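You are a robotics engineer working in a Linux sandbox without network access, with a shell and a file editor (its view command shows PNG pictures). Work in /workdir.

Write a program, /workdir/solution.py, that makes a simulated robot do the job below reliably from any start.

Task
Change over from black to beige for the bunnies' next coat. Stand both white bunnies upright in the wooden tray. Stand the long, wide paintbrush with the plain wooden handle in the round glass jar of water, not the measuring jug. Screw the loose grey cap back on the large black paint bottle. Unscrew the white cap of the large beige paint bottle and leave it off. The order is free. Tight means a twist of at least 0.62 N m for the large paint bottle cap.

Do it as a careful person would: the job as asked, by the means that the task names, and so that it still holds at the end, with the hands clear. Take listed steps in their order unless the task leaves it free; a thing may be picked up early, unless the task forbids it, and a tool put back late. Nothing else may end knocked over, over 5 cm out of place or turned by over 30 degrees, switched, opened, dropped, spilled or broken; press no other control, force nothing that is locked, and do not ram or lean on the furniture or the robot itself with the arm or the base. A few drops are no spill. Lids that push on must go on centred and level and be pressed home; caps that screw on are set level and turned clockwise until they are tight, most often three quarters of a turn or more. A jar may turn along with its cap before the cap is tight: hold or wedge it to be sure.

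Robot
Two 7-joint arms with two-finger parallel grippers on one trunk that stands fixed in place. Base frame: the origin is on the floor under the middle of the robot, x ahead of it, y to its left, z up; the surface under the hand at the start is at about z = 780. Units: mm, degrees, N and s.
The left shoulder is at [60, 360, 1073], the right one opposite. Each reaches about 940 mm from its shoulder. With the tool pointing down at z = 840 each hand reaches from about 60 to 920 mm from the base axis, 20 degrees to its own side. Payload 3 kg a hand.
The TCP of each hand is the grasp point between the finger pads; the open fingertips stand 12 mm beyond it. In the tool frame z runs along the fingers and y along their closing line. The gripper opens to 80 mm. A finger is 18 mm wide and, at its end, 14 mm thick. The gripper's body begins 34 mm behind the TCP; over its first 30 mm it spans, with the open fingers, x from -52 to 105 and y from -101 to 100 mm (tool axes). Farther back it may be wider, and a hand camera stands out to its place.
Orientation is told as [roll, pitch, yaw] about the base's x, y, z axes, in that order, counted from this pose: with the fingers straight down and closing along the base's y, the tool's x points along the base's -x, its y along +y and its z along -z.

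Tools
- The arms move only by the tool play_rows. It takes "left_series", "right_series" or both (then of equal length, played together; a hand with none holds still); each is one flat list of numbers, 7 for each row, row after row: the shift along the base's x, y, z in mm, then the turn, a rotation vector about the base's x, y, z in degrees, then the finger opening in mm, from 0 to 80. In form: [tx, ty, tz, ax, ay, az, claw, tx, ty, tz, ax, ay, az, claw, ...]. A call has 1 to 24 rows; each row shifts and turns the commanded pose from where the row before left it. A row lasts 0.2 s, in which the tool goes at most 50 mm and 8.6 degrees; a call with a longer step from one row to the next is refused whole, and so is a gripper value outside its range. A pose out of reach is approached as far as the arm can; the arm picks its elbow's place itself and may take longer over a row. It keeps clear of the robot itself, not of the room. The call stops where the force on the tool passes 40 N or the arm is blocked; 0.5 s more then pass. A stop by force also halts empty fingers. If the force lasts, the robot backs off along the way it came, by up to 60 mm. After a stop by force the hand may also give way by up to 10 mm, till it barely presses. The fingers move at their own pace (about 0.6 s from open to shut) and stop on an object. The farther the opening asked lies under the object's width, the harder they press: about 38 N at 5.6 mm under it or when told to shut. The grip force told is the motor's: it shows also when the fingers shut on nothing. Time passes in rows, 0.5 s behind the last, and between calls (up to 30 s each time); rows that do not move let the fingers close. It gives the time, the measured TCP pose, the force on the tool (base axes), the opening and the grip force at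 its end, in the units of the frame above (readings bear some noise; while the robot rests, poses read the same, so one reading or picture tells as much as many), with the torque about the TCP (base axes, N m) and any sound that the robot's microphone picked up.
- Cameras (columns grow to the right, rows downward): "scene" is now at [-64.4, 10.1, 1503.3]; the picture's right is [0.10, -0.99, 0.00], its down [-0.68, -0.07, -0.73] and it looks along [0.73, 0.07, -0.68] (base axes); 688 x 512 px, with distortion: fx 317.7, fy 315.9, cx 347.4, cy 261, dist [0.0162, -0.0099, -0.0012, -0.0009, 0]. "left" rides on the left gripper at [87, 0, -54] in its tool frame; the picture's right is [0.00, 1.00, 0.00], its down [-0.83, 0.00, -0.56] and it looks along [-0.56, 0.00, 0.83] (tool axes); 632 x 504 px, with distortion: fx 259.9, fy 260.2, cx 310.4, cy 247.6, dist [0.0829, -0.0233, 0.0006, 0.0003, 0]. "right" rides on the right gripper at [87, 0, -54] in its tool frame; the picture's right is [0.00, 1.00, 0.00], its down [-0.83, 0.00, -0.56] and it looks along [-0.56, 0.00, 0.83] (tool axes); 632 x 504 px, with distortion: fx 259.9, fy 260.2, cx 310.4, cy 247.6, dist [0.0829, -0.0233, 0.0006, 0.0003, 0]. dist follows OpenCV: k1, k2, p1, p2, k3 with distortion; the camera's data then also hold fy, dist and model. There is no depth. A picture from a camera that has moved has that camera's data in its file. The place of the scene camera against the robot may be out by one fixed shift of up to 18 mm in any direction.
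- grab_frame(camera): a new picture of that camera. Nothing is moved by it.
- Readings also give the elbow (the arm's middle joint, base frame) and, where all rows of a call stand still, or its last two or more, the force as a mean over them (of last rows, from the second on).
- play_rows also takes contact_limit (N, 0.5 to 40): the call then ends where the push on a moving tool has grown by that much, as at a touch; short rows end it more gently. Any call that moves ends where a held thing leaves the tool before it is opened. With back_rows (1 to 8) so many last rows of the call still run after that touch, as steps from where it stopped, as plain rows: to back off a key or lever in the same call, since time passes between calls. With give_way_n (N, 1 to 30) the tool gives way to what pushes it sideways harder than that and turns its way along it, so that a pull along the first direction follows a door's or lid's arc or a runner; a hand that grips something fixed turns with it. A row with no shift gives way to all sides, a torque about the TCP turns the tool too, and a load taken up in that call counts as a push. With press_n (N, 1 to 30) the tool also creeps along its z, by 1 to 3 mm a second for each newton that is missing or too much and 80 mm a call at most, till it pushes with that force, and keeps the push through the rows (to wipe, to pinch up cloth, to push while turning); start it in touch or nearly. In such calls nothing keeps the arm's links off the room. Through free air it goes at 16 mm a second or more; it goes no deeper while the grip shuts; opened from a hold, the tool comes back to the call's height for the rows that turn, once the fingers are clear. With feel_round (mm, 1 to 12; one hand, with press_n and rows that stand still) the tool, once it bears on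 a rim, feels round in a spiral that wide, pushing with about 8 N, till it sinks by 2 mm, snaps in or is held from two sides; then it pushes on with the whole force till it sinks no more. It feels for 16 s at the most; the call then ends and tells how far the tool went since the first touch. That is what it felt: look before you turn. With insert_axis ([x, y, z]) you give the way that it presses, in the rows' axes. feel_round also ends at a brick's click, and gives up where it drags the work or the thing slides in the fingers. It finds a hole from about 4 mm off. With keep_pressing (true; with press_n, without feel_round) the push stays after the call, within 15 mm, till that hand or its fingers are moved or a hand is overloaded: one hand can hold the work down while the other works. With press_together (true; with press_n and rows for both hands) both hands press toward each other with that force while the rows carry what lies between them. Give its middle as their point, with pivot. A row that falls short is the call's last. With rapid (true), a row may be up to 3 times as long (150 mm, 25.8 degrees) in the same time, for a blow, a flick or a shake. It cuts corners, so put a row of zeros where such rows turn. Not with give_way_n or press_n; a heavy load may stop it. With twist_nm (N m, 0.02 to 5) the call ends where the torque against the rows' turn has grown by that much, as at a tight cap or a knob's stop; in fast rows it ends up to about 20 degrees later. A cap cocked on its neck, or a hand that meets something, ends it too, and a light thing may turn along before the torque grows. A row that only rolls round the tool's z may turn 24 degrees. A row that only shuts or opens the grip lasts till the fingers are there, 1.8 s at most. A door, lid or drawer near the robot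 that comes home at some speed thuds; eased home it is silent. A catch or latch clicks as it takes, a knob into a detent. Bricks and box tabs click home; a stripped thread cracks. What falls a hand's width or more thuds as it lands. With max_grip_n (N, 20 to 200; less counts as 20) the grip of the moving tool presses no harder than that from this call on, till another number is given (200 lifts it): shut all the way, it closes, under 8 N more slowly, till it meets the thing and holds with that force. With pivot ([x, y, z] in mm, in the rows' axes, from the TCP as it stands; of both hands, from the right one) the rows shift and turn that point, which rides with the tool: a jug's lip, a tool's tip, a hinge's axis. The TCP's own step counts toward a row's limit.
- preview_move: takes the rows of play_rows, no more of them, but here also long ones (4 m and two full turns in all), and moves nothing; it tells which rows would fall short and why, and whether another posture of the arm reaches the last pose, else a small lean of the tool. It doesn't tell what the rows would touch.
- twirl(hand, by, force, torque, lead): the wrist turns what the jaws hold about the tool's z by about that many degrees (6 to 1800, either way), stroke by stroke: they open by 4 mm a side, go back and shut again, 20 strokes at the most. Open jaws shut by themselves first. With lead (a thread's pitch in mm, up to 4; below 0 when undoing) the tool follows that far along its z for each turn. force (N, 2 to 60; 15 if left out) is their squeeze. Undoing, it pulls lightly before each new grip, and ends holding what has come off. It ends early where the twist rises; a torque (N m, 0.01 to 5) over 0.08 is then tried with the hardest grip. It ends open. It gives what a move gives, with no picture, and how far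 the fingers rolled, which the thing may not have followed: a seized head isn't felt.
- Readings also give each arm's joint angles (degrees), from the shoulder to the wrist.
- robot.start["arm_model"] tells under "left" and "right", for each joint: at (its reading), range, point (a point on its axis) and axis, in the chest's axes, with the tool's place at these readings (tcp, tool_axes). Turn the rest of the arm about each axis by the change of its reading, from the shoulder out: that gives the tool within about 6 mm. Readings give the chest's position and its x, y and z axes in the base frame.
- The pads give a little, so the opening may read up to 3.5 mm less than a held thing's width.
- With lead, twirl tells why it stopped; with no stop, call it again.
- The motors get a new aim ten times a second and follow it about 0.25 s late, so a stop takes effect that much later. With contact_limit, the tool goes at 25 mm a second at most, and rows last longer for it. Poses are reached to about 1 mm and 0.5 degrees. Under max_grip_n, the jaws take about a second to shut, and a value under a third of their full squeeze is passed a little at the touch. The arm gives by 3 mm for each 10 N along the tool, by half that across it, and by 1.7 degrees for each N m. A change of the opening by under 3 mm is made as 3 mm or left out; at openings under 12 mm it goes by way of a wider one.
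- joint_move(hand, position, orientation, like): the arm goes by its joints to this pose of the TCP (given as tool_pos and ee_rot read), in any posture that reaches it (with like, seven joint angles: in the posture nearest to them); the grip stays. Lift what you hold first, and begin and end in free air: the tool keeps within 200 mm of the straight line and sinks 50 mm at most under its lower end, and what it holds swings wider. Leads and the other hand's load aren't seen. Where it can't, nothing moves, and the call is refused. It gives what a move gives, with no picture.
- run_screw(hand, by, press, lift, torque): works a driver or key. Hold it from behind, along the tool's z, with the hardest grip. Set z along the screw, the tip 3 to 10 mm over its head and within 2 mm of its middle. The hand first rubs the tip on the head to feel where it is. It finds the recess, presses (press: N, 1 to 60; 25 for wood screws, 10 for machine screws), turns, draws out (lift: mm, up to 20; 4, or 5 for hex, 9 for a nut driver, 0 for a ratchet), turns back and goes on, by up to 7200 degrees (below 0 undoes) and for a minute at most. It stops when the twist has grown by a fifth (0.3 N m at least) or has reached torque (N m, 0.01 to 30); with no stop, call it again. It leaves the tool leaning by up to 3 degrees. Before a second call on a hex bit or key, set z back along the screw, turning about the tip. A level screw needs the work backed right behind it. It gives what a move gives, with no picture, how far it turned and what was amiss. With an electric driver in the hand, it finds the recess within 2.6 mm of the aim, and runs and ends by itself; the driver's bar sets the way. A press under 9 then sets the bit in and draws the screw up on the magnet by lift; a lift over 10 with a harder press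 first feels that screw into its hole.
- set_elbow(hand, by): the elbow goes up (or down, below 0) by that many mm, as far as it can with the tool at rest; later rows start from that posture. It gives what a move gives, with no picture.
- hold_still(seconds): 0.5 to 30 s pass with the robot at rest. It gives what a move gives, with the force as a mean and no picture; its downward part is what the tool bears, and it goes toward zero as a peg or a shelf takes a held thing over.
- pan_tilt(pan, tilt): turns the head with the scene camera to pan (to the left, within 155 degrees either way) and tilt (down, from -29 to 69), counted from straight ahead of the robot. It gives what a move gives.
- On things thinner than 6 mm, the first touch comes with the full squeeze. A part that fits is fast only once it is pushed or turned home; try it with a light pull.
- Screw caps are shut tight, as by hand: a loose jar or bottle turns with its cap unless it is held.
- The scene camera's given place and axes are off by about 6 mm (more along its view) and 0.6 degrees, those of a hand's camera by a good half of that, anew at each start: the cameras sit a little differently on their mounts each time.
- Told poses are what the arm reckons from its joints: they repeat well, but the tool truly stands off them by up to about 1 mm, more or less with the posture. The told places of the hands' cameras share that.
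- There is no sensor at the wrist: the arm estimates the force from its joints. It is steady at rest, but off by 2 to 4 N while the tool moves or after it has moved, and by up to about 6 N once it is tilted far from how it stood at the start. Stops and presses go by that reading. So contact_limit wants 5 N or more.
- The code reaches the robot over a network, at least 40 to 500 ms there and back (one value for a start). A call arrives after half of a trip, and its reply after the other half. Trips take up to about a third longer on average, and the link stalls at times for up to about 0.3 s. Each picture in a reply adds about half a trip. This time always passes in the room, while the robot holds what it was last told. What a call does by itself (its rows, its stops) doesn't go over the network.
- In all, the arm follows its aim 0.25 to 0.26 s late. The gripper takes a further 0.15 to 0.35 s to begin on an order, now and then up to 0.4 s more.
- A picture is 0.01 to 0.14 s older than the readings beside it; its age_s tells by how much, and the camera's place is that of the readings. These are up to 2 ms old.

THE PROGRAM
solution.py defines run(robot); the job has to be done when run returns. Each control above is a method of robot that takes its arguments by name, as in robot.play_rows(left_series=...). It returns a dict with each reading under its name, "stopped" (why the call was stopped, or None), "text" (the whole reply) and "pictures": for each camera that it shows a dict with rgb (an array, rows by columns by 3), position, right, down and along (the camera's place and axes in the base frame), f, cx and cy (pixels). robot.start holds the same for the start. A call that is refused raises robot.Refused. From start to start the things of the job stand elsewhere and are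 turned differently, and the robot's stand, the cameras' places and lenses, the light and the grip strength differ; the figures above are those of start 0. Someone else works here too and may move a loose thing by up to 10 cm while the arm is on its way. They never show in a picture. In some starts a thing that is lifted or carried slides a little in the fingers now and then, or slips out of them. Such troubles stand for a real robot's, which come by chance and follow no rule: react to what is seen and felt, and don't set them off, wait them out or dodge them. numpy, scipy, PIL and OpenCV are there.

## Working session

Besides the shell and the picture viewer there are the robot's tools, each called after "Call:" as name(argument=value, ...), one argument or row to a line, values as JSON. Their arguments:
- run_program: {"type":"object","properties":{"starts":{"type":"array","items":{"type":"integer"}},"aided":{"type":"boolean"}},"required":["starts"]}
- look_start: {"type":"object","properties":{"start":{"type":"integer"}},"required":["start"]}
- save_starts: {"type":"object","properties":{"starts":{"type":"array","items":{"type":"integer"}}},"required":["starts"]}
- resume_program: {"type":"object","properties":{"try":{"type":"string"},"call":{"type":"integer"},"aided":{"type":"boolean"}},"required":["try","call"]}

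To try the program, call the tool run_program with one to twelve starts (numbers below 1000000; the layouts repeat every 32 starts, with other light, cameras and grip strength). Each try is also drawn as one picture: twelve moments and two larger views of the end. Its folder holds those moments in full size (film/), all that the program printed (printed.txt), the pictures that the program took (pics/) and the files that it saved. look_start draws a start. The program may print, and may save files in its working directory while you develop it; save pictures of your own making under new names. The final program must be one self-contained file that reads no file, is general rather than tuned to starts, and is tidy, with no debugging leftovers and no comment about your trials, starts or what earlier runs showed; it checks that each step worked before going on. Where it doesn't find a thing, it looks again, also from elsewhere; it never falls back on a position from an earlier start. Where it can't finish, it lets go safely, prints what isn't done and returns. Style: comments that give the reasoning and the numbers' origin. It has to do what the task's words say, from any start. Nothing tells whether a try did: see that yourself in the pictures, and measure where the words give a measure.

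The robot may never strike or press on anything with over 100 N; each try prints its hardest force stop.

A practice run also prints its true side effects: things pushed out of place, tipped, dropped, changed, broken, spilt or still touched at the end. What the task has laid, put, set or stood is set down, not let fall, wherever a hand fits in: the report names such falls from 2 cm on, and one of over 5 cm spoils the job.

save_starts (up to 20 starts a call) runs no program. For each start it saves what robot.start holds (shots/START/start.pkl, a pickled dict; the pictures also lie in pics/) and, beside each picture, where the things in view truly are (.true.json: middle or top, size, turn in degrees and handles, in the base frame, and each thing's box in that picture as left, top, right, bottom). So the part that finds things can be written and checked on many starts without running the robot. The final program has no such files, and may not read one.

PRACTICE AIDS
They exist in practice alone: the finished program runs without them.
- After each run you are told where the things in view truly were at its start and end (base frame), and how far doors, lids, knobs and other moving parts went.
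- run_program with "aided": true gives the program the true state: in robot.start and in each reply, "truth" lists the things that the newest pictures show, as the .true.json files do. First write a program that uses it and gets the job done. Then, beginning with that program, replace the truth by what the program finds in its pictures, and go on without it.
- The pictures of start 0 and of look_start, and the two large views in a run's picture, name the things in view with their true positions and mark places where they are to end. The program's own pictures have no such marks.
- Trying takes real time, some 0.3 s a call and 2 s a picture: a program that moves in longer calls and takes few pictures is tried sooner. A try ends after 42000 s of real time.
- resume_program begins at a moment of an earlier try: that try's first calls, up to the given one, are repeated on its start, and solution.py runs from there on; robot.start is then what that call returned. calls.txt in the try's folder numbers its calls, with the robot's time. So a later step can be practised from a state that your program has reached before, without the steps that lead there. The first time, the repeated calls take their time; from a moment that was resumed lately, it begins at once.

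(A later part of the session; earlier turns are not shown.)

```bash
cd /workdir && wc -l src/*.py && cat src/p0.py src/p1.py
```

```text
  100 src/p0.py
  162 src/p1.py
  432 src/p2.py
  216 src/p3.py
  246 src/p4.py
  548 src/p5.py
 1704 total
"""Change the paint over from black to beige.

Both bunnies go into the tray, the grey cap is screwed onto the black bottle, the
white cap comes off the beige bottle and the wide brush is stood in the water jar.

Things are found with the hand cameras by matching simple models of their colours
and outlines. Every grasp is chosen from a family of grasps by how much room it
leaves round the hand and how far the joints stay from their limits. A step that
goes wrong raises Trouble; the hands then let go, the bench is surveyed again and
the step is begun anew.

Units are mm, degrees and N. A pose is a 4 x 4 matrix in the base frame.
"""
from collections import namedtuple
from contextlib import suppress
from functools import cached_property
from itertools import product

import cv2
import numpy as np
from scipy import ndimage
from scipy.optimize import minimize
from scipy.spatial.transform import Rotation

TABLE = 780.0                       # height of the bench top
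OPEN = 80.0                         # widest opening of the fingers
DOWN = np.diag([-1.0, 1.0, -1.0])   # tool axes with the fingers straight down
UP = np.array([0.0, 0.0, 1.0])


class Trouble(Exception):
    """A step did not go as planned."""


# ------------------------------------------------------------------ geometry

def turn(x=0.0, y=0.0, z=0.0):
    """Rotation matrix of a rotation vector in degrees."""
    return Rotation.from_rotvec([x, y, z], degrees=True).as_matrix()


def turn_between(a, b):
    """Rotation vector in degrees that takes the axes of pose a to those of b."""
    return Rotation.from_matrix(b[:3, :3] @ a[:3, :3].T).as_rotvec(degrees=True)


def pose(place=(0, 0, 0), axes=np.eye(3)):
    matrix = np.eye(4)
    matrix[:3, :3], matrix[:3, 3] = axes, place
    return matrix


def raised(start, by):
    return pose(by * UP) @ start


def upright_tool(xy, z, yaw):
    return pose([xy[0], xy[1], z], turn(z=yaw) @ DOWN)


def apply(matrix, points):
    return np.asarray(points) @ matrix[:3, :3].T + matrix[:3, 3]


def unit(vectors):
    vectors = np.asarray(vectors, float)
    return vectors / np.maximum(np.linalg.norm(vectors, axis=-1, keepdims=True), 1e-9)


def heading(degrees):
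    """Level unit vector(s) with that azimuth."""
    angle = np.radians(degrees)
    return np.stack([np.cos(angle), np.sin(angle), 0 * angle], -1)


def directions(count):
    """Unit vectors spread evenly over the sphere, on a spiral with the golden angle."""
    z = (2 * np.arange(count)[:, None] + 1) / count - 1
    return heading(137.5 * np.arange(count)) * np.sqrt(1 - z * z) + z * UP


def azimuth(vector):
    return np.degrees(np.arctan2(vector[1], vector[0]))


def apart(a, b):
    """Level distance between two poses."""
    return np.linalg.norm(a[:2, 3] - b[:2, 3])


def lean_of(axis):
    """Rotation vector of the shortest turn that takes the vertical to this axis."""
    return unit(np.cross(UP, axis)) * np.degrees(np.arccos(np.clip(axis[2], -1, 1)))


def grid(*axes):
    """All combinations of the given coordinates, one point a row."""
    return np.stack(np.meshgrid(*axes, indexing="ij"), -1).reshape(-1, len(axes))


# ------------------------------------------------------------------- pictures

# A hand camera's nominal pose in the tool frame (columns: right, down, along).
MOUNT = pose([87, 0, -54], np.array([[0, -0.827, -0.562], [1, 0, 0], [0, -0.562, 0.827]]))

# Sharp edges of the dark pad at +y with the fingers open, in the tool frame, as
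# measured in hand pictures. Each runs with the dark side to its right.
PAD_EDGES = [((9, 40.5, 9.3), (9, 48, 9.3)), ((9, 49, 8), (9, 49, -4.5)),
             ((6, 48.4, -5), (-8, 48.4, -5)), ((-9, 47.5, -4.8), (-9, 41.5, -4.8)),
             ((-9, 40.6, -3.5), (-9, 40.3, -0.5)), ((-8, 39.9, 9.8), (-4, 39.8, 10.2))]


# Tints (see View.tints) of the materials, and how far light and shade move them.
TINTS = {
    "plaster": ((-0.20, 0.015, -0.050), (0.30, 0.022, 0.022)),
    "grey": ((-0.22, -0.070, 0.050), (0.25, 0.028, 0.024)),
    "white": ((-0.10, 0.000, -0.010), (0.25, 0.030, 0.030)),
    "shade": ((-0.50, 0.000, -0.010), (0.20, 0.030, 0.030)),
    "water": ((-0.30, -0.050, 0.015), (0.25, 0.022, 0.035)),
    "pine": ((-0.15, 0.070, -0.170), (0.30, 0.040, 0.060)),
    "bamboo": ((-0.50, 0.165, -0.330), (0.40, 0.060, 0.130)),
    "beige": ((-0.80, 0.200, -0.360), (0.45, 0.080, 0.170)),
    "brown": ((-2.30, 0.420, -0.900), (0.70, 0.200, 0.400)),
    "teal": ((-1.20, -0.800, -0.080), (0.50, 0.350, 0.120)),
    "black": ((-2.90, 0.000, 0.000), (0.80, 0.400, 0.400)),
}


def sample(image, pixels):
    """Bilinear look-up of an image at an array (rows, columns, 2) of pixel places."""
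    return np.concatenate([cv2.remap(image, pixels[i:i + 30000], None, cv2.INTER_LINEAR)
                           for i in range(0, len(pixels), 30000)])      # remap's size limit


class View:
    """A hand camera's picture, freed of lens distortion, and the pose it was taken from."""

    def __init__(self, picture, tool, opening, mount=MOUNT, load=()):
        self.lens = np.array([[picture["f"], 0, picture["cx"]],
                              [0, picture.get("fy", picture["f"]), picture["cy"]], [0, 0, 1]])
        self.size = picture["rgb"].shape[1::-1]
        maps = cv2.initUndistortRectifyMap(self.lens, np.array(picture.get("dist", [0.0] * 5)),
                                           None, self.lens, self.size, cv2.CV_32FC1)
        self.rgb = cv2.remap(np.ascontiguousarray(picture["rgb"]), *maps, cv2.INTER_CUBIC)
        self.inside = cv2.remap(np.ones(self.size[::-1], np.uint8), *maps, cv2.INTER_NEAREST)
        self.tool, self.opening, self.mount, self.load = tool, opening, mount, load
        self.maps = {}

    @property
    def eye(self):
        return apply(self.tool, self.mount[:3, 3])

    def pixels(self, points, shifts=np.zeros((1, 3))):
        """Pixel places (shift, point, 2) of points of the base frame, moved by each shift."""
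        matrix = self.lens @ (self.tool @ self.mount)[:3, :3].T
        rays = (((points - self.eye) @ matrix.T).astype(np.float32)
                + (shifts @ matrix.T).astype(np.float32)[:, None])
        return np.clip(rays[..., :2] / np.maximum(rays[..., 2:], 1e-3), -9999, 9999)

    @cached_property
    def clear(self):
        """1 where the picture shows the room, 0 where it shows the hand or its load."""
        mask, gap = self.inside.copy(), self.opening / 2
        parts = [grid([-19, 19], [-60, 60], [-33, -50]), grid([12, 19], [-104, 104], [-33, -36])]
        for side in (1, -1):
            tip = grid([-9, 9], side * np.array([gap, gap + 14]), [-6, 10])
            root = grid([-11, 11], side * np.array([gap + 4, gap + 27]), [-34])
            parts += [tip, np.vstack([tip[::2], root])]
        for corners in [*parts, *self.load]:
            outline = cv2.convexHull(self.pixels(apply(self.tool, corners))[0].astype(np.int32))
            cv2.fillConvexPoly(mask, outline, 0)
        return cv2.erode(mask, np.ones((9, 9), np.uint8)).astype(np.float32)

    @cached_property
    def tints(self):
        """Log brightness, redness and blueness, all nought for the bare bench."""
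        logs = np.log(cv2.GaussianBlur(self.rgb + np.float32(8), (0, 0), 1.0))
        mixing, ceiling = np.float32([[1 / 3, 1, 0], [1 / 3, -1, -1], [1 / 3, 0, 1]]), np.log(258)

        def bench_tint(shown):
            """The bench is the bulk of what is light and nearly grey, whatever the colour cast."""
            pale = np.vstack([shown[np.abs(shown[:, 0] - shown[:, 2]) < 0.3], [ceiling] * 3]) @ mixing
            return np.median(pale[pale[:, 0] >= np.percentile(pale[:, 0], 40)], 0)

        # An overexposed channel does not count for the cast, and is taken to be the brightest.
        shown = logs[::4, ::4][self.clear[::4, ::4] > 0]
        _, red, blue = bench_tint(shown[shown.max(1) < ceiling])
        even = logs - np.float32(np.array([red, 0, blue]) - (red + blue) / 3 + bench_tint(shown)[0])
        return np.where(logs < ceiling, even, even.max(2, keepdims=True)) @ mixing

    def like(self, material):
        """How much each pixel looks like the material, and self.clear, both from 0 to 255."""
        if material not in self.maps:
            middle, spread = np.float32(TINTS[material])
            match = np.exp(-0.5 * (((self.tints - middle) / spread) ** 2).sum(2))
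            self.maps[material] = np.uint8(255.5 * np.dstack([match * self.clear, self.clear]))
        return self.maps[material]

    @cached_property
    def bare(self):
        """1 in the wide, smooth, bench-coloured parts of the picture."""
        light, red, blue = cv2.GaussianBlur(self.tints, (0, 0), 1.2).transpose(2, 0, 1)
        slope = np.hypot(cv2.Sobel(light, -1, 1, 0), cv2.Sobel(light, -1, 0, 1)) / 8
        plain = (light > -0.7) & (np.hypot(red, blue) < 0.035) & (slope < 0.018) & (self.clear > 0)
        _, labels, stats, _ = cv2.connectedComponentsWithStats(np.uint8(plain), connectivity=4)
        return np.uint8(plain & (stats[labels, cv2.CC_STAT_AREA] > 15000))

    def edges(self, hue):
        """Edge strength times (cos, sin) of twice the edge normal's angle, and self.clear.

        Twice the angle makes light-to-dark and dark-to-light alike. Strength is
        taken against the surroundings, so that the faint rim of a white thing
        counts nearly as much as print on a label. Steps from yellow to blue, which
        shadows do not make, count hue times over.
        """
        if hue not in self.maps:
            logs = np.log(self.rgb + np.float32(40))
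            image = np.dstack([cv2.GaussianBlur(logs, (0, 0), 0.9),
                               cv2.GaussianBlur(logs @ np.float32([0.5, 0.5, -1]) * hue, (0, 0), 1.5)])
            dx, dy = (cv2.Sobel(image, -1, *order) for order in ((1, 0), (0, 1)))
            cos, sin = (dx * dx - dy * dy).sum(2), (2 * dx * dy).sum(2)
            strength = np.sqrt(np.hypot(cos, sin)) + 1e-6
            grain = np.median(strength[self.clear > 0])
            weight = self.clear / strength / (cv2.GaussianBlur(strength, (0, 0), 3) + 2.5 * grain)
            self.maps[hue] = np.dstack([cos * weight, sin * weight, self.clear])
        return self.maps[hue]


def calibrate_mount(views):
    """Find where a hand camera really sits from where it shows the open finger pads."""
    steps = np.linspace(0, 1, 6)[:, None]
    points = np.vstack([np.array(a) + steps * np.subtract(b, a) for a, b in PAD_EDGES])
    ahead = points + np.repeat([unit(np.subtract(b, a)) for a, b in PAD_EDGES], len(steps), 0)
    both = np.vstack([points, points * [1, -1, 1], ahead, ahead * [1, -1, 1]])
    count = 2 * len(points)
    # The median over several pictures blurs the background away and keeps the pads.
    grey = np.median([view.rgb.mean(2) for view in views], 0).astype(np.float32)
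    lens = views[0].lens

    def mount_of(change):
        return pose(MOUNT[:3, 3] + change[:3], turn(*change[3:]) @ MOUNT[:3, :3])

    def cost(change, image):
        rays = apply(np.linalg.inv(mount_of(change)), both) @ lens.T
        at = rays[:, :2] / rays[:, 2:]
        normal = unit(at[count:] - at[:count])[:, ::-1] * [1, -1]
        normal[count // 2:] *= -1
        light, dark = ndimage.map_coordinates(
            image, np.moveaxis([at[:count] + normal, at[:count] - normal], 2, 0)[::-1], order=1)
        # The mounts scatter by some 2.5 mm and 0.35 degrees.
        prior = np.sum((change / np.repeat([2.5, 0.35], 3)) ** 2)
        return -np.mean(np.tanh((light - dark) / 60)) + 0.0005 * prior

    steps = np.arange(-8, 8.1, 1.6)
    coarse = cv2.GaussianBlur(grey, (0, 0), 2.5)
    change = min((np.r_[shift, 0, 0, 0] for shift in grid(steps, steps, steps)),
                 key=lambda c: cost(c, coarse))
    for image in (coarse, cv2.GaussianBlur(grey, (0, 0), 1.0)):
        change = minimize(cost, change, (image,), "BFGS", options={"eps": 0.01}).x
    return mount_of(change)
```

```bash
cd /workdir && cat src/p2.py
```

```text
# --------------------------------------------------------------------- shapes
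# Sizes were measured in rectified close views. A shape's origin is under its middle.

def ring(radius, z, count=12):
    return radius * heading(np.arange(count) * 360 / count) + z * UP


def strokes(corners, pitch=4.0):
    """Points along a polyline, and the step from each to the next."""
    points, steps = [], []
    for a, b in zip(np.array(corners, float), np.array(corners[1:], float)):
        count = int(np.ceil(np.linalg.norm(b - a) / pitch))
        points.append(a + (np.arange(count)[:, None] + 0.5) / count * (b - a))
        steps.append(np.tile((b - a) / count, (count, 1)))
    return np.vstack(points), np.vstack(steps)


class Shape:
    """What a kind of thing looks like and how much room it takes.

    probes: (material, points, bulge, weight). The material shows (or, with a weight
        below nought, does not show) that far from the points towards the camera.
    balls: rows of x, y, z, radius that together fill the thing's top side.
    """
    rests = [np.eye(4)]     # the ways it can lie on the bench
    sought = [0]            # those of them that the probes are meant for
    yaws = [0]              # the turns about the vertical that look different
    spins = [0]             # turns about its own z that make no difference to a grasp
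    pitch = 5               # grid pitch of the search by colour
    turned_probes = False   # whether the search by colour has to try the yaws too
    reach = 14              # how far from a spot of the right colour the outline may lie
    hue = 0                 # see View.edges
    play = 3.5              # how far two sightings of it may differ if it has not moved

    def __init__(self, probes, balls, least):
        self.probes, self.balls, self.least = probes, np.array(balls, float), least

    def outline(self, eye):
        """Points on the edges that show from the eye, and a step along the edge at each."""
        raise NotImplementedError


class Round(Shape):
    """A thing with a vertical axis: whole rings, rings whose near half shows, and a wall."""
    reach = 32      # there are no yaws to try, so a wide search is cheap

    def __init__(self, whole, near, wall, probes, least):
        self.whole, self.near, self.wall = whole, near, wall
        radius, _, top = wall
        level = max(top, *(z for _, z in whole)) - 11
        middles = np.vstack([ring(radius - 11, level), ring(radius / 4, level, 3)])
        super().__init__(probes, np.insert(middles, 3, 11, axis=1), least)

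    def rings(self, eye):
        return self.whole, self.near

    def outline(self, eye):
        whole, near = self.rings(eye)
        lines = [strokes(r * heading(np.linspace(0, 360, 37)) + z * UP, 99) for r, z in whole]
        radius, foot, top = self.wall
        reach = np.linalg.norm(eye[:2])
        if reach > radius + 5:
            half = np.degrees(np.arccos(radius / reach))
            rim = heading(azimuth(eye) + np.linspace(-half, half, 15))
            lines += [strokes(r * rim + z * UP, 99) for r, z in near]
            lines += [strokes([radius * u + foot * UP, radius * u + top * UP]) for u in rim[[0, -1]]]
        return [np.vstack(part) for part in zip(*lines)]


class Cap(Round):
    """A loose cap as it looks upright (rest 0), on its side (1) or upside down (2)."""

    def __init__(self, outside, inside, rest):
        top = ring(7, 51, 6) if rest else ring(13, 24, 8)
        if rest == 2:
            probes = [(inside, ring(11, 24, 6), 0, 0.4), (inside, ring(32, 24), 0, -1),
                      (outside, ring(23, 24), 0, 0.7 if outside == "grey" else 0.15)]
        elif outside == "grey":
            probes = [(outside, top, 0, 1), (outside, ring(42, 24), 0, -0.7)]
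        else:       # white differs from the bench only by the shade at its foot, so edges count more
            probes = [(outside, top, 0, 0.3), ("shade", ring(27 - 10 * rest, 0), 0, 0.3)]
        super().__init__([(24.5, 22)], [(26.5, 0)], (26, 2, 21), probes,
                         least=(0.4, 0.55) if outside == "grey" else (0.25, 0.66))
        self.rests, self.sought = [self.tipped(angle) for angle in (0, 90, 180)], [rest]
        if rest == 1:
            self.yaws, self.reach = np.arange(0, 360, 12), 20
        else:
            self.spins = range(0, 360, 4)   # between the jar and a bottle few of these are free

    @staticmethod
    def tipped(angle):
        """Its pose on the bench when it is tipped by an angle."""
        height = np.abs(heading(angle)) @ [12, 26, 0]
        return pose(height * UP, turn(y=angle)) @ pose(-12 * UP)

    def rings(self, eye):
        if eye[2] < 0:
            return self.near + [(20, 0)], self.whole
        return (self.whole, self.near) if eye[2] > 24 else ([], self.whole + self.near)


class Tray(Shape):
    FLOOR = 5
    yaws, pitch, turned_probes = np.arange(0, 180, 6), 10, True
    play = 10       # its rim is rounded and so has no sharp outline

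    def __init__(self):
        self.rim = self.frame(145, 70, 20, 6)
        super().__init__(
            [("bamboo", self.frame(130, 55, 10, 40)[0], 0, 1),
             ("bamboo", self.frame(158, 83, 15, 40)[0], 0, -1)],
            [(*point, 6) for point in self.frame(145, 70, 16, 5)[0]]
            + [(x, 0, self.FLOOR - 70, 70) for x in range(-80, 81, 20)], least=(0.35, 0.5))

    @staticmethod
    def frame(x, y, z, pitch):
        return strokes([(x, y, z), (-x, y, z), (-x, -y, z), (x, -y, z), (x, y, z)], pitch)

    def outline(self, eye):
        return self.rim


class Brush(Shape):
    """x runs towards the bristles: pale handle to 70, ferrule to 107, pale bristles."""
    TIP, AXIS = 130, 5.5
    yaws, pitch, turned_probes = np.arange(0, 360, 3), 4, True
    play = 12       # along its length there is little to go by

    def __init__(self, rest=None, least=(0.6, 0.45)):
        if rest is not None:
            self.rests, self.sought = [np.eye(4), rest], [1]
        self.line, self.steps = strokes([(-128, 0, 3), (self.TIP, 0, 7)], 5)
        self.radii = np.interp(self.line[:, 0], [-128, -60, 20, 100, 130], [2.5, 4.8, 6.5, 6.5, 7])
        probes = [("pine", grid([-110, -90, -45, -25, -5, 15, 55], [0], [self.AXIS]), 0.75),
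                  ("pine", grid([114, 123], [0], [self.AXIS]), 0.25),
                  ("pine", grid([-145, 82, 97, 145], [0], [self.AXIS]), -0.8),
                  ("white", grid([-70, 0, 70], [-20, 20], [0]), 0.4),
                  ("pine", grid([-70, 0, 70], [-20, 20], [0]), -0.7)]
        super().__init__([(material, apply(self.rests[-1], at), 0, weight) for material, at, weight in probes],
                         np.c_[self.line, self.radii], least)

    @classmethod
    def standing(cls, tip, slope):
        """Its pose with the tip at a place and the handle rising at that slope."""
        return pose(tip, turn(y=slope)) @ pose([-cls.TIP, 0, -cls.AXIS])

    def outline(self, eye):
        aside = unit(np.cross(self.steps, eye - self.line)) * self.radii[:, None]
        lines = [(self.line + aside, self.steps), (self.line - aside, self.steps)]
        lines += [strokes([(x, -7, 8), (x, 7, 8)], 3) for x in (71, 107, self.TIP)]
        return [np.vstack(part) for part in zip(*lines)]


class Bunny(Shape):
    """A bunny as ellipsoids; x runs from its nose to its tail."""
    PARTS = np.array([  # middle, half axes, rotation vector
        [5.8, 0, 11.2, 20.4, 17.3, 17.2, 0, -10, 0],        # body
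        [-12.7, 0, 31.3, 14.9, 13.6, 11.6, 0, -20, 0],      # head
        [-1.1, -3.5, 47.3, 6.4, 3.7, 12.7, -3, 1, 4],       # upright ear
        [3.2, 4.1, 41.8, 6, 3.9, 10, -10, 31, -15],         # bent ear
        [7.6, 0.3, 45.2, 5.9, 8.9, 3.8, -11, 28, 26],
        [-9.4, 12.2, 4.9, 10.1, 4.8, 5.6, 0, -8, -5],       # feet
        [-9.4, -12.2, 4.9, 10.1, 4.8, 5.6, 0, -8, 5],
        [24.4, 0, 14.8, 4.9, 5.6, 4.8, 0, 0, 0]])           # tail
    # The directions that point down where that model lies stably: on its base, on
    # either side and on its face. Propped on something, it can lie any way round.
    DOWNS = [(0, 0, -1), (0.1, 0.97, 0.21), (0.1, -0.96, 0.26), (-0.95, 0, -0.31)]
    yaws, reach = np.arange(0, 360, 15), 20
    hue = 10        # plaster is as light as the bench, but a little yellower

    def __init__(self, propped=False):
        self.middles = self.PARTS[:, :3]
        self.forms = np.array([turn(*part[6:]) * part[3:6] for part in self.PARTS])
        self.inverses = np.linalg.inv(self.forms)
        self.rests = [np.eye(4)]
        for down in directions(200) if propped else unit(self.DOWNS[1:]):
            axes = turn(*lean_of(-down)).T
            depth = np.max(self.middles @ down + np.linalg.norm(down @ self.forms, axis=1))
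            self.rests.append(pose([*-(axes @ [0, 0, 25])[:2], depth], axes))
        self.sought = range(len(self.rests))
        super().__init__(
            [("plaster", ring(7, 20, 5), 0, 1), ("plaster", ring(52, 10), 0, -1),
             ("teal", grid([0], [0], range(40, 80, 5)), 18, -2)],     # the band on a white bottle
            np.c_[self.middles, self.PARTS[:, 3:6].max(1)], least=(0.15, 0.42))

    def outline(self, eye):
        # In the space where an ellipsoid is the unit ball its outline is a great circle.
        sight = unit(np.einsum("kij,kj->ki", self.inverses, eye - self.middles))
        a = unit(np.cross(sight, [0.3, 0.5, 0.1]))
        b = np.cross(sight, a)
        part = np.repeat(np.arange(len(a)), np.round(self.PARTS[:, 3:6].sum(1) * 0.7).astype(int))
        pitch = 2 * np.pi / np.bincount(part)[part, None]
        angle = np.cumsum(pitch, 0)
        cos, sin, forms = np.cos(angle), np.sin(angle), self.forms[part]
        points = self.middles[part] + np.einsum("nij,nj->ni", forms, cos * a[part] + sin * b[part])
        steps = pitch * np.einsum("nij,nj->ni", forms, cos * b[part] - sin * a[part])
        local = np.einsum("kij,nkj->nki", self.inverses, points[:, None] - self.middles)
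        nearest = local + np.maximum(0, -(local * sight).sum(2))[..., None] * sight
        shows = (np.linalg.norm(nearest, axis=2).min(1) > 0.999) & (points[:, 2] > 0)
        return points[shows], steps[shows]


def bottle_shape(paint, cap=None):
    """A large bottle: the paint's colour on the label, a teal band above it, a mouth or a cap."""
    other, mouth = ("beige", "black") if paint == "black" else ("black", "brown")
    label = grid([0], [0], [40, 60, 80])
    probes = [(paint, label, 25, 0.4), (other, label, 25, -0.4), (paint, ring(50, 50), 0, -0.5),
              ("teal", grid([0], [0], [104, 114]), 25, 0.4),
              (cap or mouth, ring(9, 150 if cap else 143, 6), 0, 0.4)]
    return Round(whole=[(24, 150)] if cap else [(17.5, 143)], near=[(25.5, 99), (25.5, 119)],
                 wall=(25.5, 10, 147 if cap else 122), probes=probes, least=(0.25, 0.6))


BUNNY, TRAY, BRUSH = Bunny(), Tray(), Brush()
WET_BRUSH = Brush(Brush.standing([33, 0, 8], 56), least=(0.25, 0.6))    # as it rests in the jar
PROPPED_BUNNY = Bunny(propped=True)
# Either end of the brush may lie on something, or all of it across the cups or the jar.
PROPPED_BRUSHES = [Brush(pose(abs(rise) * UP, turn(y=np.degrees(np.arcsin(rise / Brush.TIP)))))
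                   for rise in range(-96, 97, 6) if rise] + [Brush(pose(top * UP)) for top in (36, 95)]
GREY_CAPS = [Cap("grey", "black", rest) for rest in range(3)]
WHITE_CAPS = [Cap("white", "brown", rest) for rest in range(3)]
BLACK_OPEN, BLACK_CAPPED = bottle_shape("black"), bottle_shape("black", "grey")
BEIGE_OPEN, BEIGE_CAPPED = bottle_shape("beige"), bottle_shape("beige", "white")
# The jar shows both sides of its lip, the water's edge and its foot.
JAR = Round(whole=[(38, 96), (34, 93), (37.5, 44)], near=[(40.5, 4)], wall=(40.5, 10, 80),
            probes=[("water", ring(18, 44, 8), 0, 1), ("water", ring(60, 44), 0, -0.7)],
            least=(0.15, 0.6))


# ------------------------------------------------------------- finding things

def colour_scores(probes, views, place, shifts):
    """How well the colours fit a shape at the place, moved by each of the shifts."""
    score = np.zeros(len(shifts))
    for material, points, bulge, weight in probes:
        sums = np.zeros((len(shifts), 2))
        for view in views:
            towards = unit((view.eye - place[:3, 3] - shifts) * [1, 1, 0]) * bulge
            pixels = view.pixels(apply(place, points), shifts + towards)
            sums += sample(view.like(material), pixels).mean(1) / 255
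        score += weight * sums[:, 0] / np.maximum(sums[:, 1], 0.6)
    return score


def edge_scores(shape, views, place, shifts):
    """Mean strength of the edges that run along a shape's outline, for each shift."""
    total, seen, most = np.zeros(len(shifts)), np.zeros(len(shifts)), 1e-9
    for view in views:
        points, steps = shape.outline(apply(np.linalg.inv(place), view.eye))
        at, ahead = view.pixels(apply(place, np.vstack([points, points + steps / 4]))).reshape(2, -1, 2)
        shows = sample(view.clear, at[None])[0]
        if shows.mean() < 0.3:
            continue
        dx, dy = (ahead - at).T
        length = np.hypot(dx, dy) + 1e-6
        field = sample(view.edges(shape.hue), view.pixels(apply(place, points), shifts))
        total -= field[..., 0] @ ((dx * dx - dy * dy) / length) + field[..., 1] @ (2 * dx * dy / length)
        seen += field[..., 2] @ length
        most = max(most, 0.7 * length[shows > 0].mean() * len(length))
    return total / np.maximum(seen, most)


class Sighting:
    """A shape at a place: its spot on the bench, its yaw and the way that it lies."""

    def __init__(self, shape, spot, yaw=0.0, rest=0, colour=0.0, edges=0.0):
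        self.shape, self.spot, self.yaw, self.rest = shape, np.array(spot, float), yaw, rest
        self.colour, self.edges = colour, edges

    @property
    def footing(self):
        return pose(self.spot, turn(z=self.yaw))

    @property
    def pose(self):
        return self.footing @ self.shape.rests[self.rest]

    @property
    def balls(self):
        return np.c_[apply(self.pose, self.shape.balls[:, :3]), self.shape.balls[:, 3]]

    @property
    def top(self):
        return self.balls[:, 2:].sum(1).max()

    @property
    def score(self):
        return self.colour + self.edges

    @property
    def sure(self):
        return self.colour > self.shape.least[0] and self.edges > self.shape.least[1]

    def gap(self, other):
        return np.linalg.norm((self.spot - other.spot)[:2])


def best_near(guess, views, reach, pitch, yaws, rests):
    """The best match on a grid round a guess, over the given yaws and ways to lie."""
    steps = np.arange(-reach, reach + pitch / 2, pitch)
    shifts, shape, best, colours = grid(steps, steps, [0]), guess.shape, None, None
    for yaw, rest in product(yaws, rests):
        trial = Sighting(shape, guess.spot, yaw, rest)
        if colours is None or shape.turned_probes:
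            colours = colour_scores(shape.probes, views, trial.footing, shifts)
        edges = edge_scores(shape, views, trial.pose, shifts)
        # Colour tells roughly where the thing is; the edges tell exactly.
        merit = edges + colours * (1 if shape.turned_probes else 0.3)
        i = merit.argmax()
        if best is None or merit[i] > best[0]:
            best = merit[i], Sighting(shape, guess.spot + shifts[i], yaw, rest, colours[i], edges[i])
    return best[1]


def polish(guess, views, reach=4.0):
    """Close in on the best match near a guess, to a quarter of a millimetre."""
    yaws = guess.shape.yaws
    swing = (yaws[1] - yaws[0]) / 3 if len(yaws) > 1 else 0
    for reach, pitch in ((reach, 1), (1.5, 0.5), (0.5, 0.25)):
        turns = sorted({guess.yaw + swing * pitch * k for k in range(-2, 3)})
        guess = best_near(guess, views, reach, pitch, turns, [guess.rest])
    return guess


def search(shape, views, spots, floor, count=8):
    """Sightings of a shape, best first. Colour picks a few of the spots; edges judge them."""
    spots = np.c_[spots, floor(spots)]
    if shape.turned_probes:
        material, points = shape.probes[0][:2]
        middle = [(material, points.mean(0, keepdims=True) * UP, 0, 1)]
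        spots = spots[colour_scores(middle, views, pose(), spots) > 0.25]
    if not len(spots):
        return []
    yaws = shape.yaws if shape.turned_probes else [0]
    scores = np.array([colour_scores(shape.probes, views, pose(axes=turn(z=yaw)), spots)
                       for yaw in yaws])
    found = []
    for _ in range(count):
        k, i = np.unravel_index(scores.argmax(), scores.shape)
        if scores[k, i] < 0.6 * shape.least[0]:
            break
        scores[:, np.linalg.norm(spots - spots[i], axis=1) < 30] = 0
        turns = yaws[k] + (yaws[1] - yaws[0]) * np.linspace(-2, 2, 13) if len(yaws) > 1 else shape.yaws
        guess = Sighting(shape, spots[i])
        guesses = [best_near(guess, views, shape.reach, 2, turns, [rest]) for rest in shape.sought]
        best = max((polish(guess, views) for guess in guesses), key=lambda s: s.edges)
        scores[:, np.linalg.norm(spots - best.spot, axis=1) < 30] = 0
        if best.colour < shape.least[0] / 2:
            continue        # the outline has run off to something else
        if all(best.gap(other) > 30 or best.score > other.score for other in found):
            found = [other for other in found if best.gap(other) > 30] + [best]
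    return sorted(found, key=lambda s: -s.score)


# ------------------------------------------------------------------ the bench

CELL, CORNER, CELLS = 3.0, np.array([100.0, -900.0]), (300, 630)    # the map's grid
CLUTTER_HEIGHT = 38     # that of the paint cups, which stand nearest to the work


def cell_of(points):
    """Map indices of points, as a pair of arrays."""
    index = np.round((np.asarray(points)[..., :2] - CORNER) / CELL).astype(int)
    return tuple(np.moveaxis(np.clip(index, 0, np.subtract(CELLS, 1)), -1, 0))


def disc(radius):
    return cv2.getStructuringElement(cv2.MORPH_ELLIPSE, (2 * round(radius / CELL) + 1,) * 2)


def height_map(things):
    """Heights above the bench of things that are given as balls."""
    heights = np.zeros(CELLS, np.float32)
    balls = [ball for thing in things for ball in thing.balls]
    for x, y, z, radius in sorted(balls, key=lambda ball: ball[2] + ball[3]):
        row, column = np.round(([x, y] - CORNER) / CELL * 16).astype(int).tolist()
        cv2.circle(heights, (column, row), round(radius / CELL * 16), z + radius - TABLE, -1, shift=4)
    return heights


class Bench:
    """Where the bench top is and where it is bare, from views that look down on it."""

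    def __init__(self, views):
        points = np.c_[CORNER + CELL * grid(*map(range, CELLS)), np.full(np.prod(CELLS), TABLE)]
        # One view of bare bench settles it: in the others something tall may be in the way.
        self.bare = np.max([sample(view.bare, view.pixels(points).reshape(*CELLS, 2))
                            for view in views], 0)
        closed = cv2.morphologyEx(cv2.erode(self.bare, disc(6)), cv2.MORPH_DILATE, disc(6))
        _, labels, stats, _ = cv2.connectedComponentsWithStats(closed)
        largest = np.uint8(labels == 1 + stats[1:, cv2.CC_STAT_AREA].argmax())
        top = cv2.fillConvexPoly(0 * largest, cv2.convexHull(cv2.findNonZero(largest)), 1)
        self.inset = cv2.distanceTransform(top, cv2.DIST_L2, 5) * CELL      # from the edge
        self.front = CORNER[0] + CELL * top.any(1).argmax()
        self.clutter = np.zeros(CELLS, np.float32)

    def spots(self, pitch, around=None, reach=0):
        """Grid points behind the bench's front edge, all of them or those near a place."""
        if around is None:
            spots = CORNER + grid(*(np.arange(0, CELL * n, pitch) for n in CELLS))
        else:
            steps = np.arange(-reach, reach + 1, pitch)
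            spots = around[:2] + grid(steps, steps)
        return spots[spots[:, 0] > self.front]

    def note_clutter(self, known):
        """Take what is neither bare, a known thing, nor a mere line for other things' places."""
        explained = cv2.dilate(np.uint8(height_map(known) > 0), disc(24))
        rest = np.uint8((self.bare == 0) & (self.inset > 0) & (explained == 0))
        self.clutter = np.float32(CLUTTER_HEIGHT) * cv2.dilate(cv2.erode(rest, disc(15)), disc(12))


class Room:
    """Tells how far a hand stays from what stands on the bench."""
    GAPS = (3, 6, 9, 12, 18, 24)

    def __init__(self, heights):
        grown = [cv2.dilate(heights, disc(gap)) for gap in self.GAPS]
        # Fingertips have to go almost down to the bench or to the tray's floor.
        self.tops = [TABLE + high + np.where(high > Tray.FLOOR + 1, gap, 1)
                     for gap, high in zip(self.GAPS, grown)]

    def gaps_at(self, places):
        """The widest of GAPS, or nought, that each row of points of the base frame keeps."""
        cells = cell_of(places)
        return np.max([gap * (places[..., 2] >= top[cells]).all(1)
                       for gap, top in zip(self.GAPS, self.tops)], 0)

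    def gaps(self, tools, points):
        """The same for points of the tool frame, at each tool pose."""
        return np.concatenate([self.gaps_at(points @ some[:, :3, :3].transpose(0, 2, 1) + some[:, None, :3, 3])
                               for some in np.array_split(tools, 1 + len(tools) // 400)])
```

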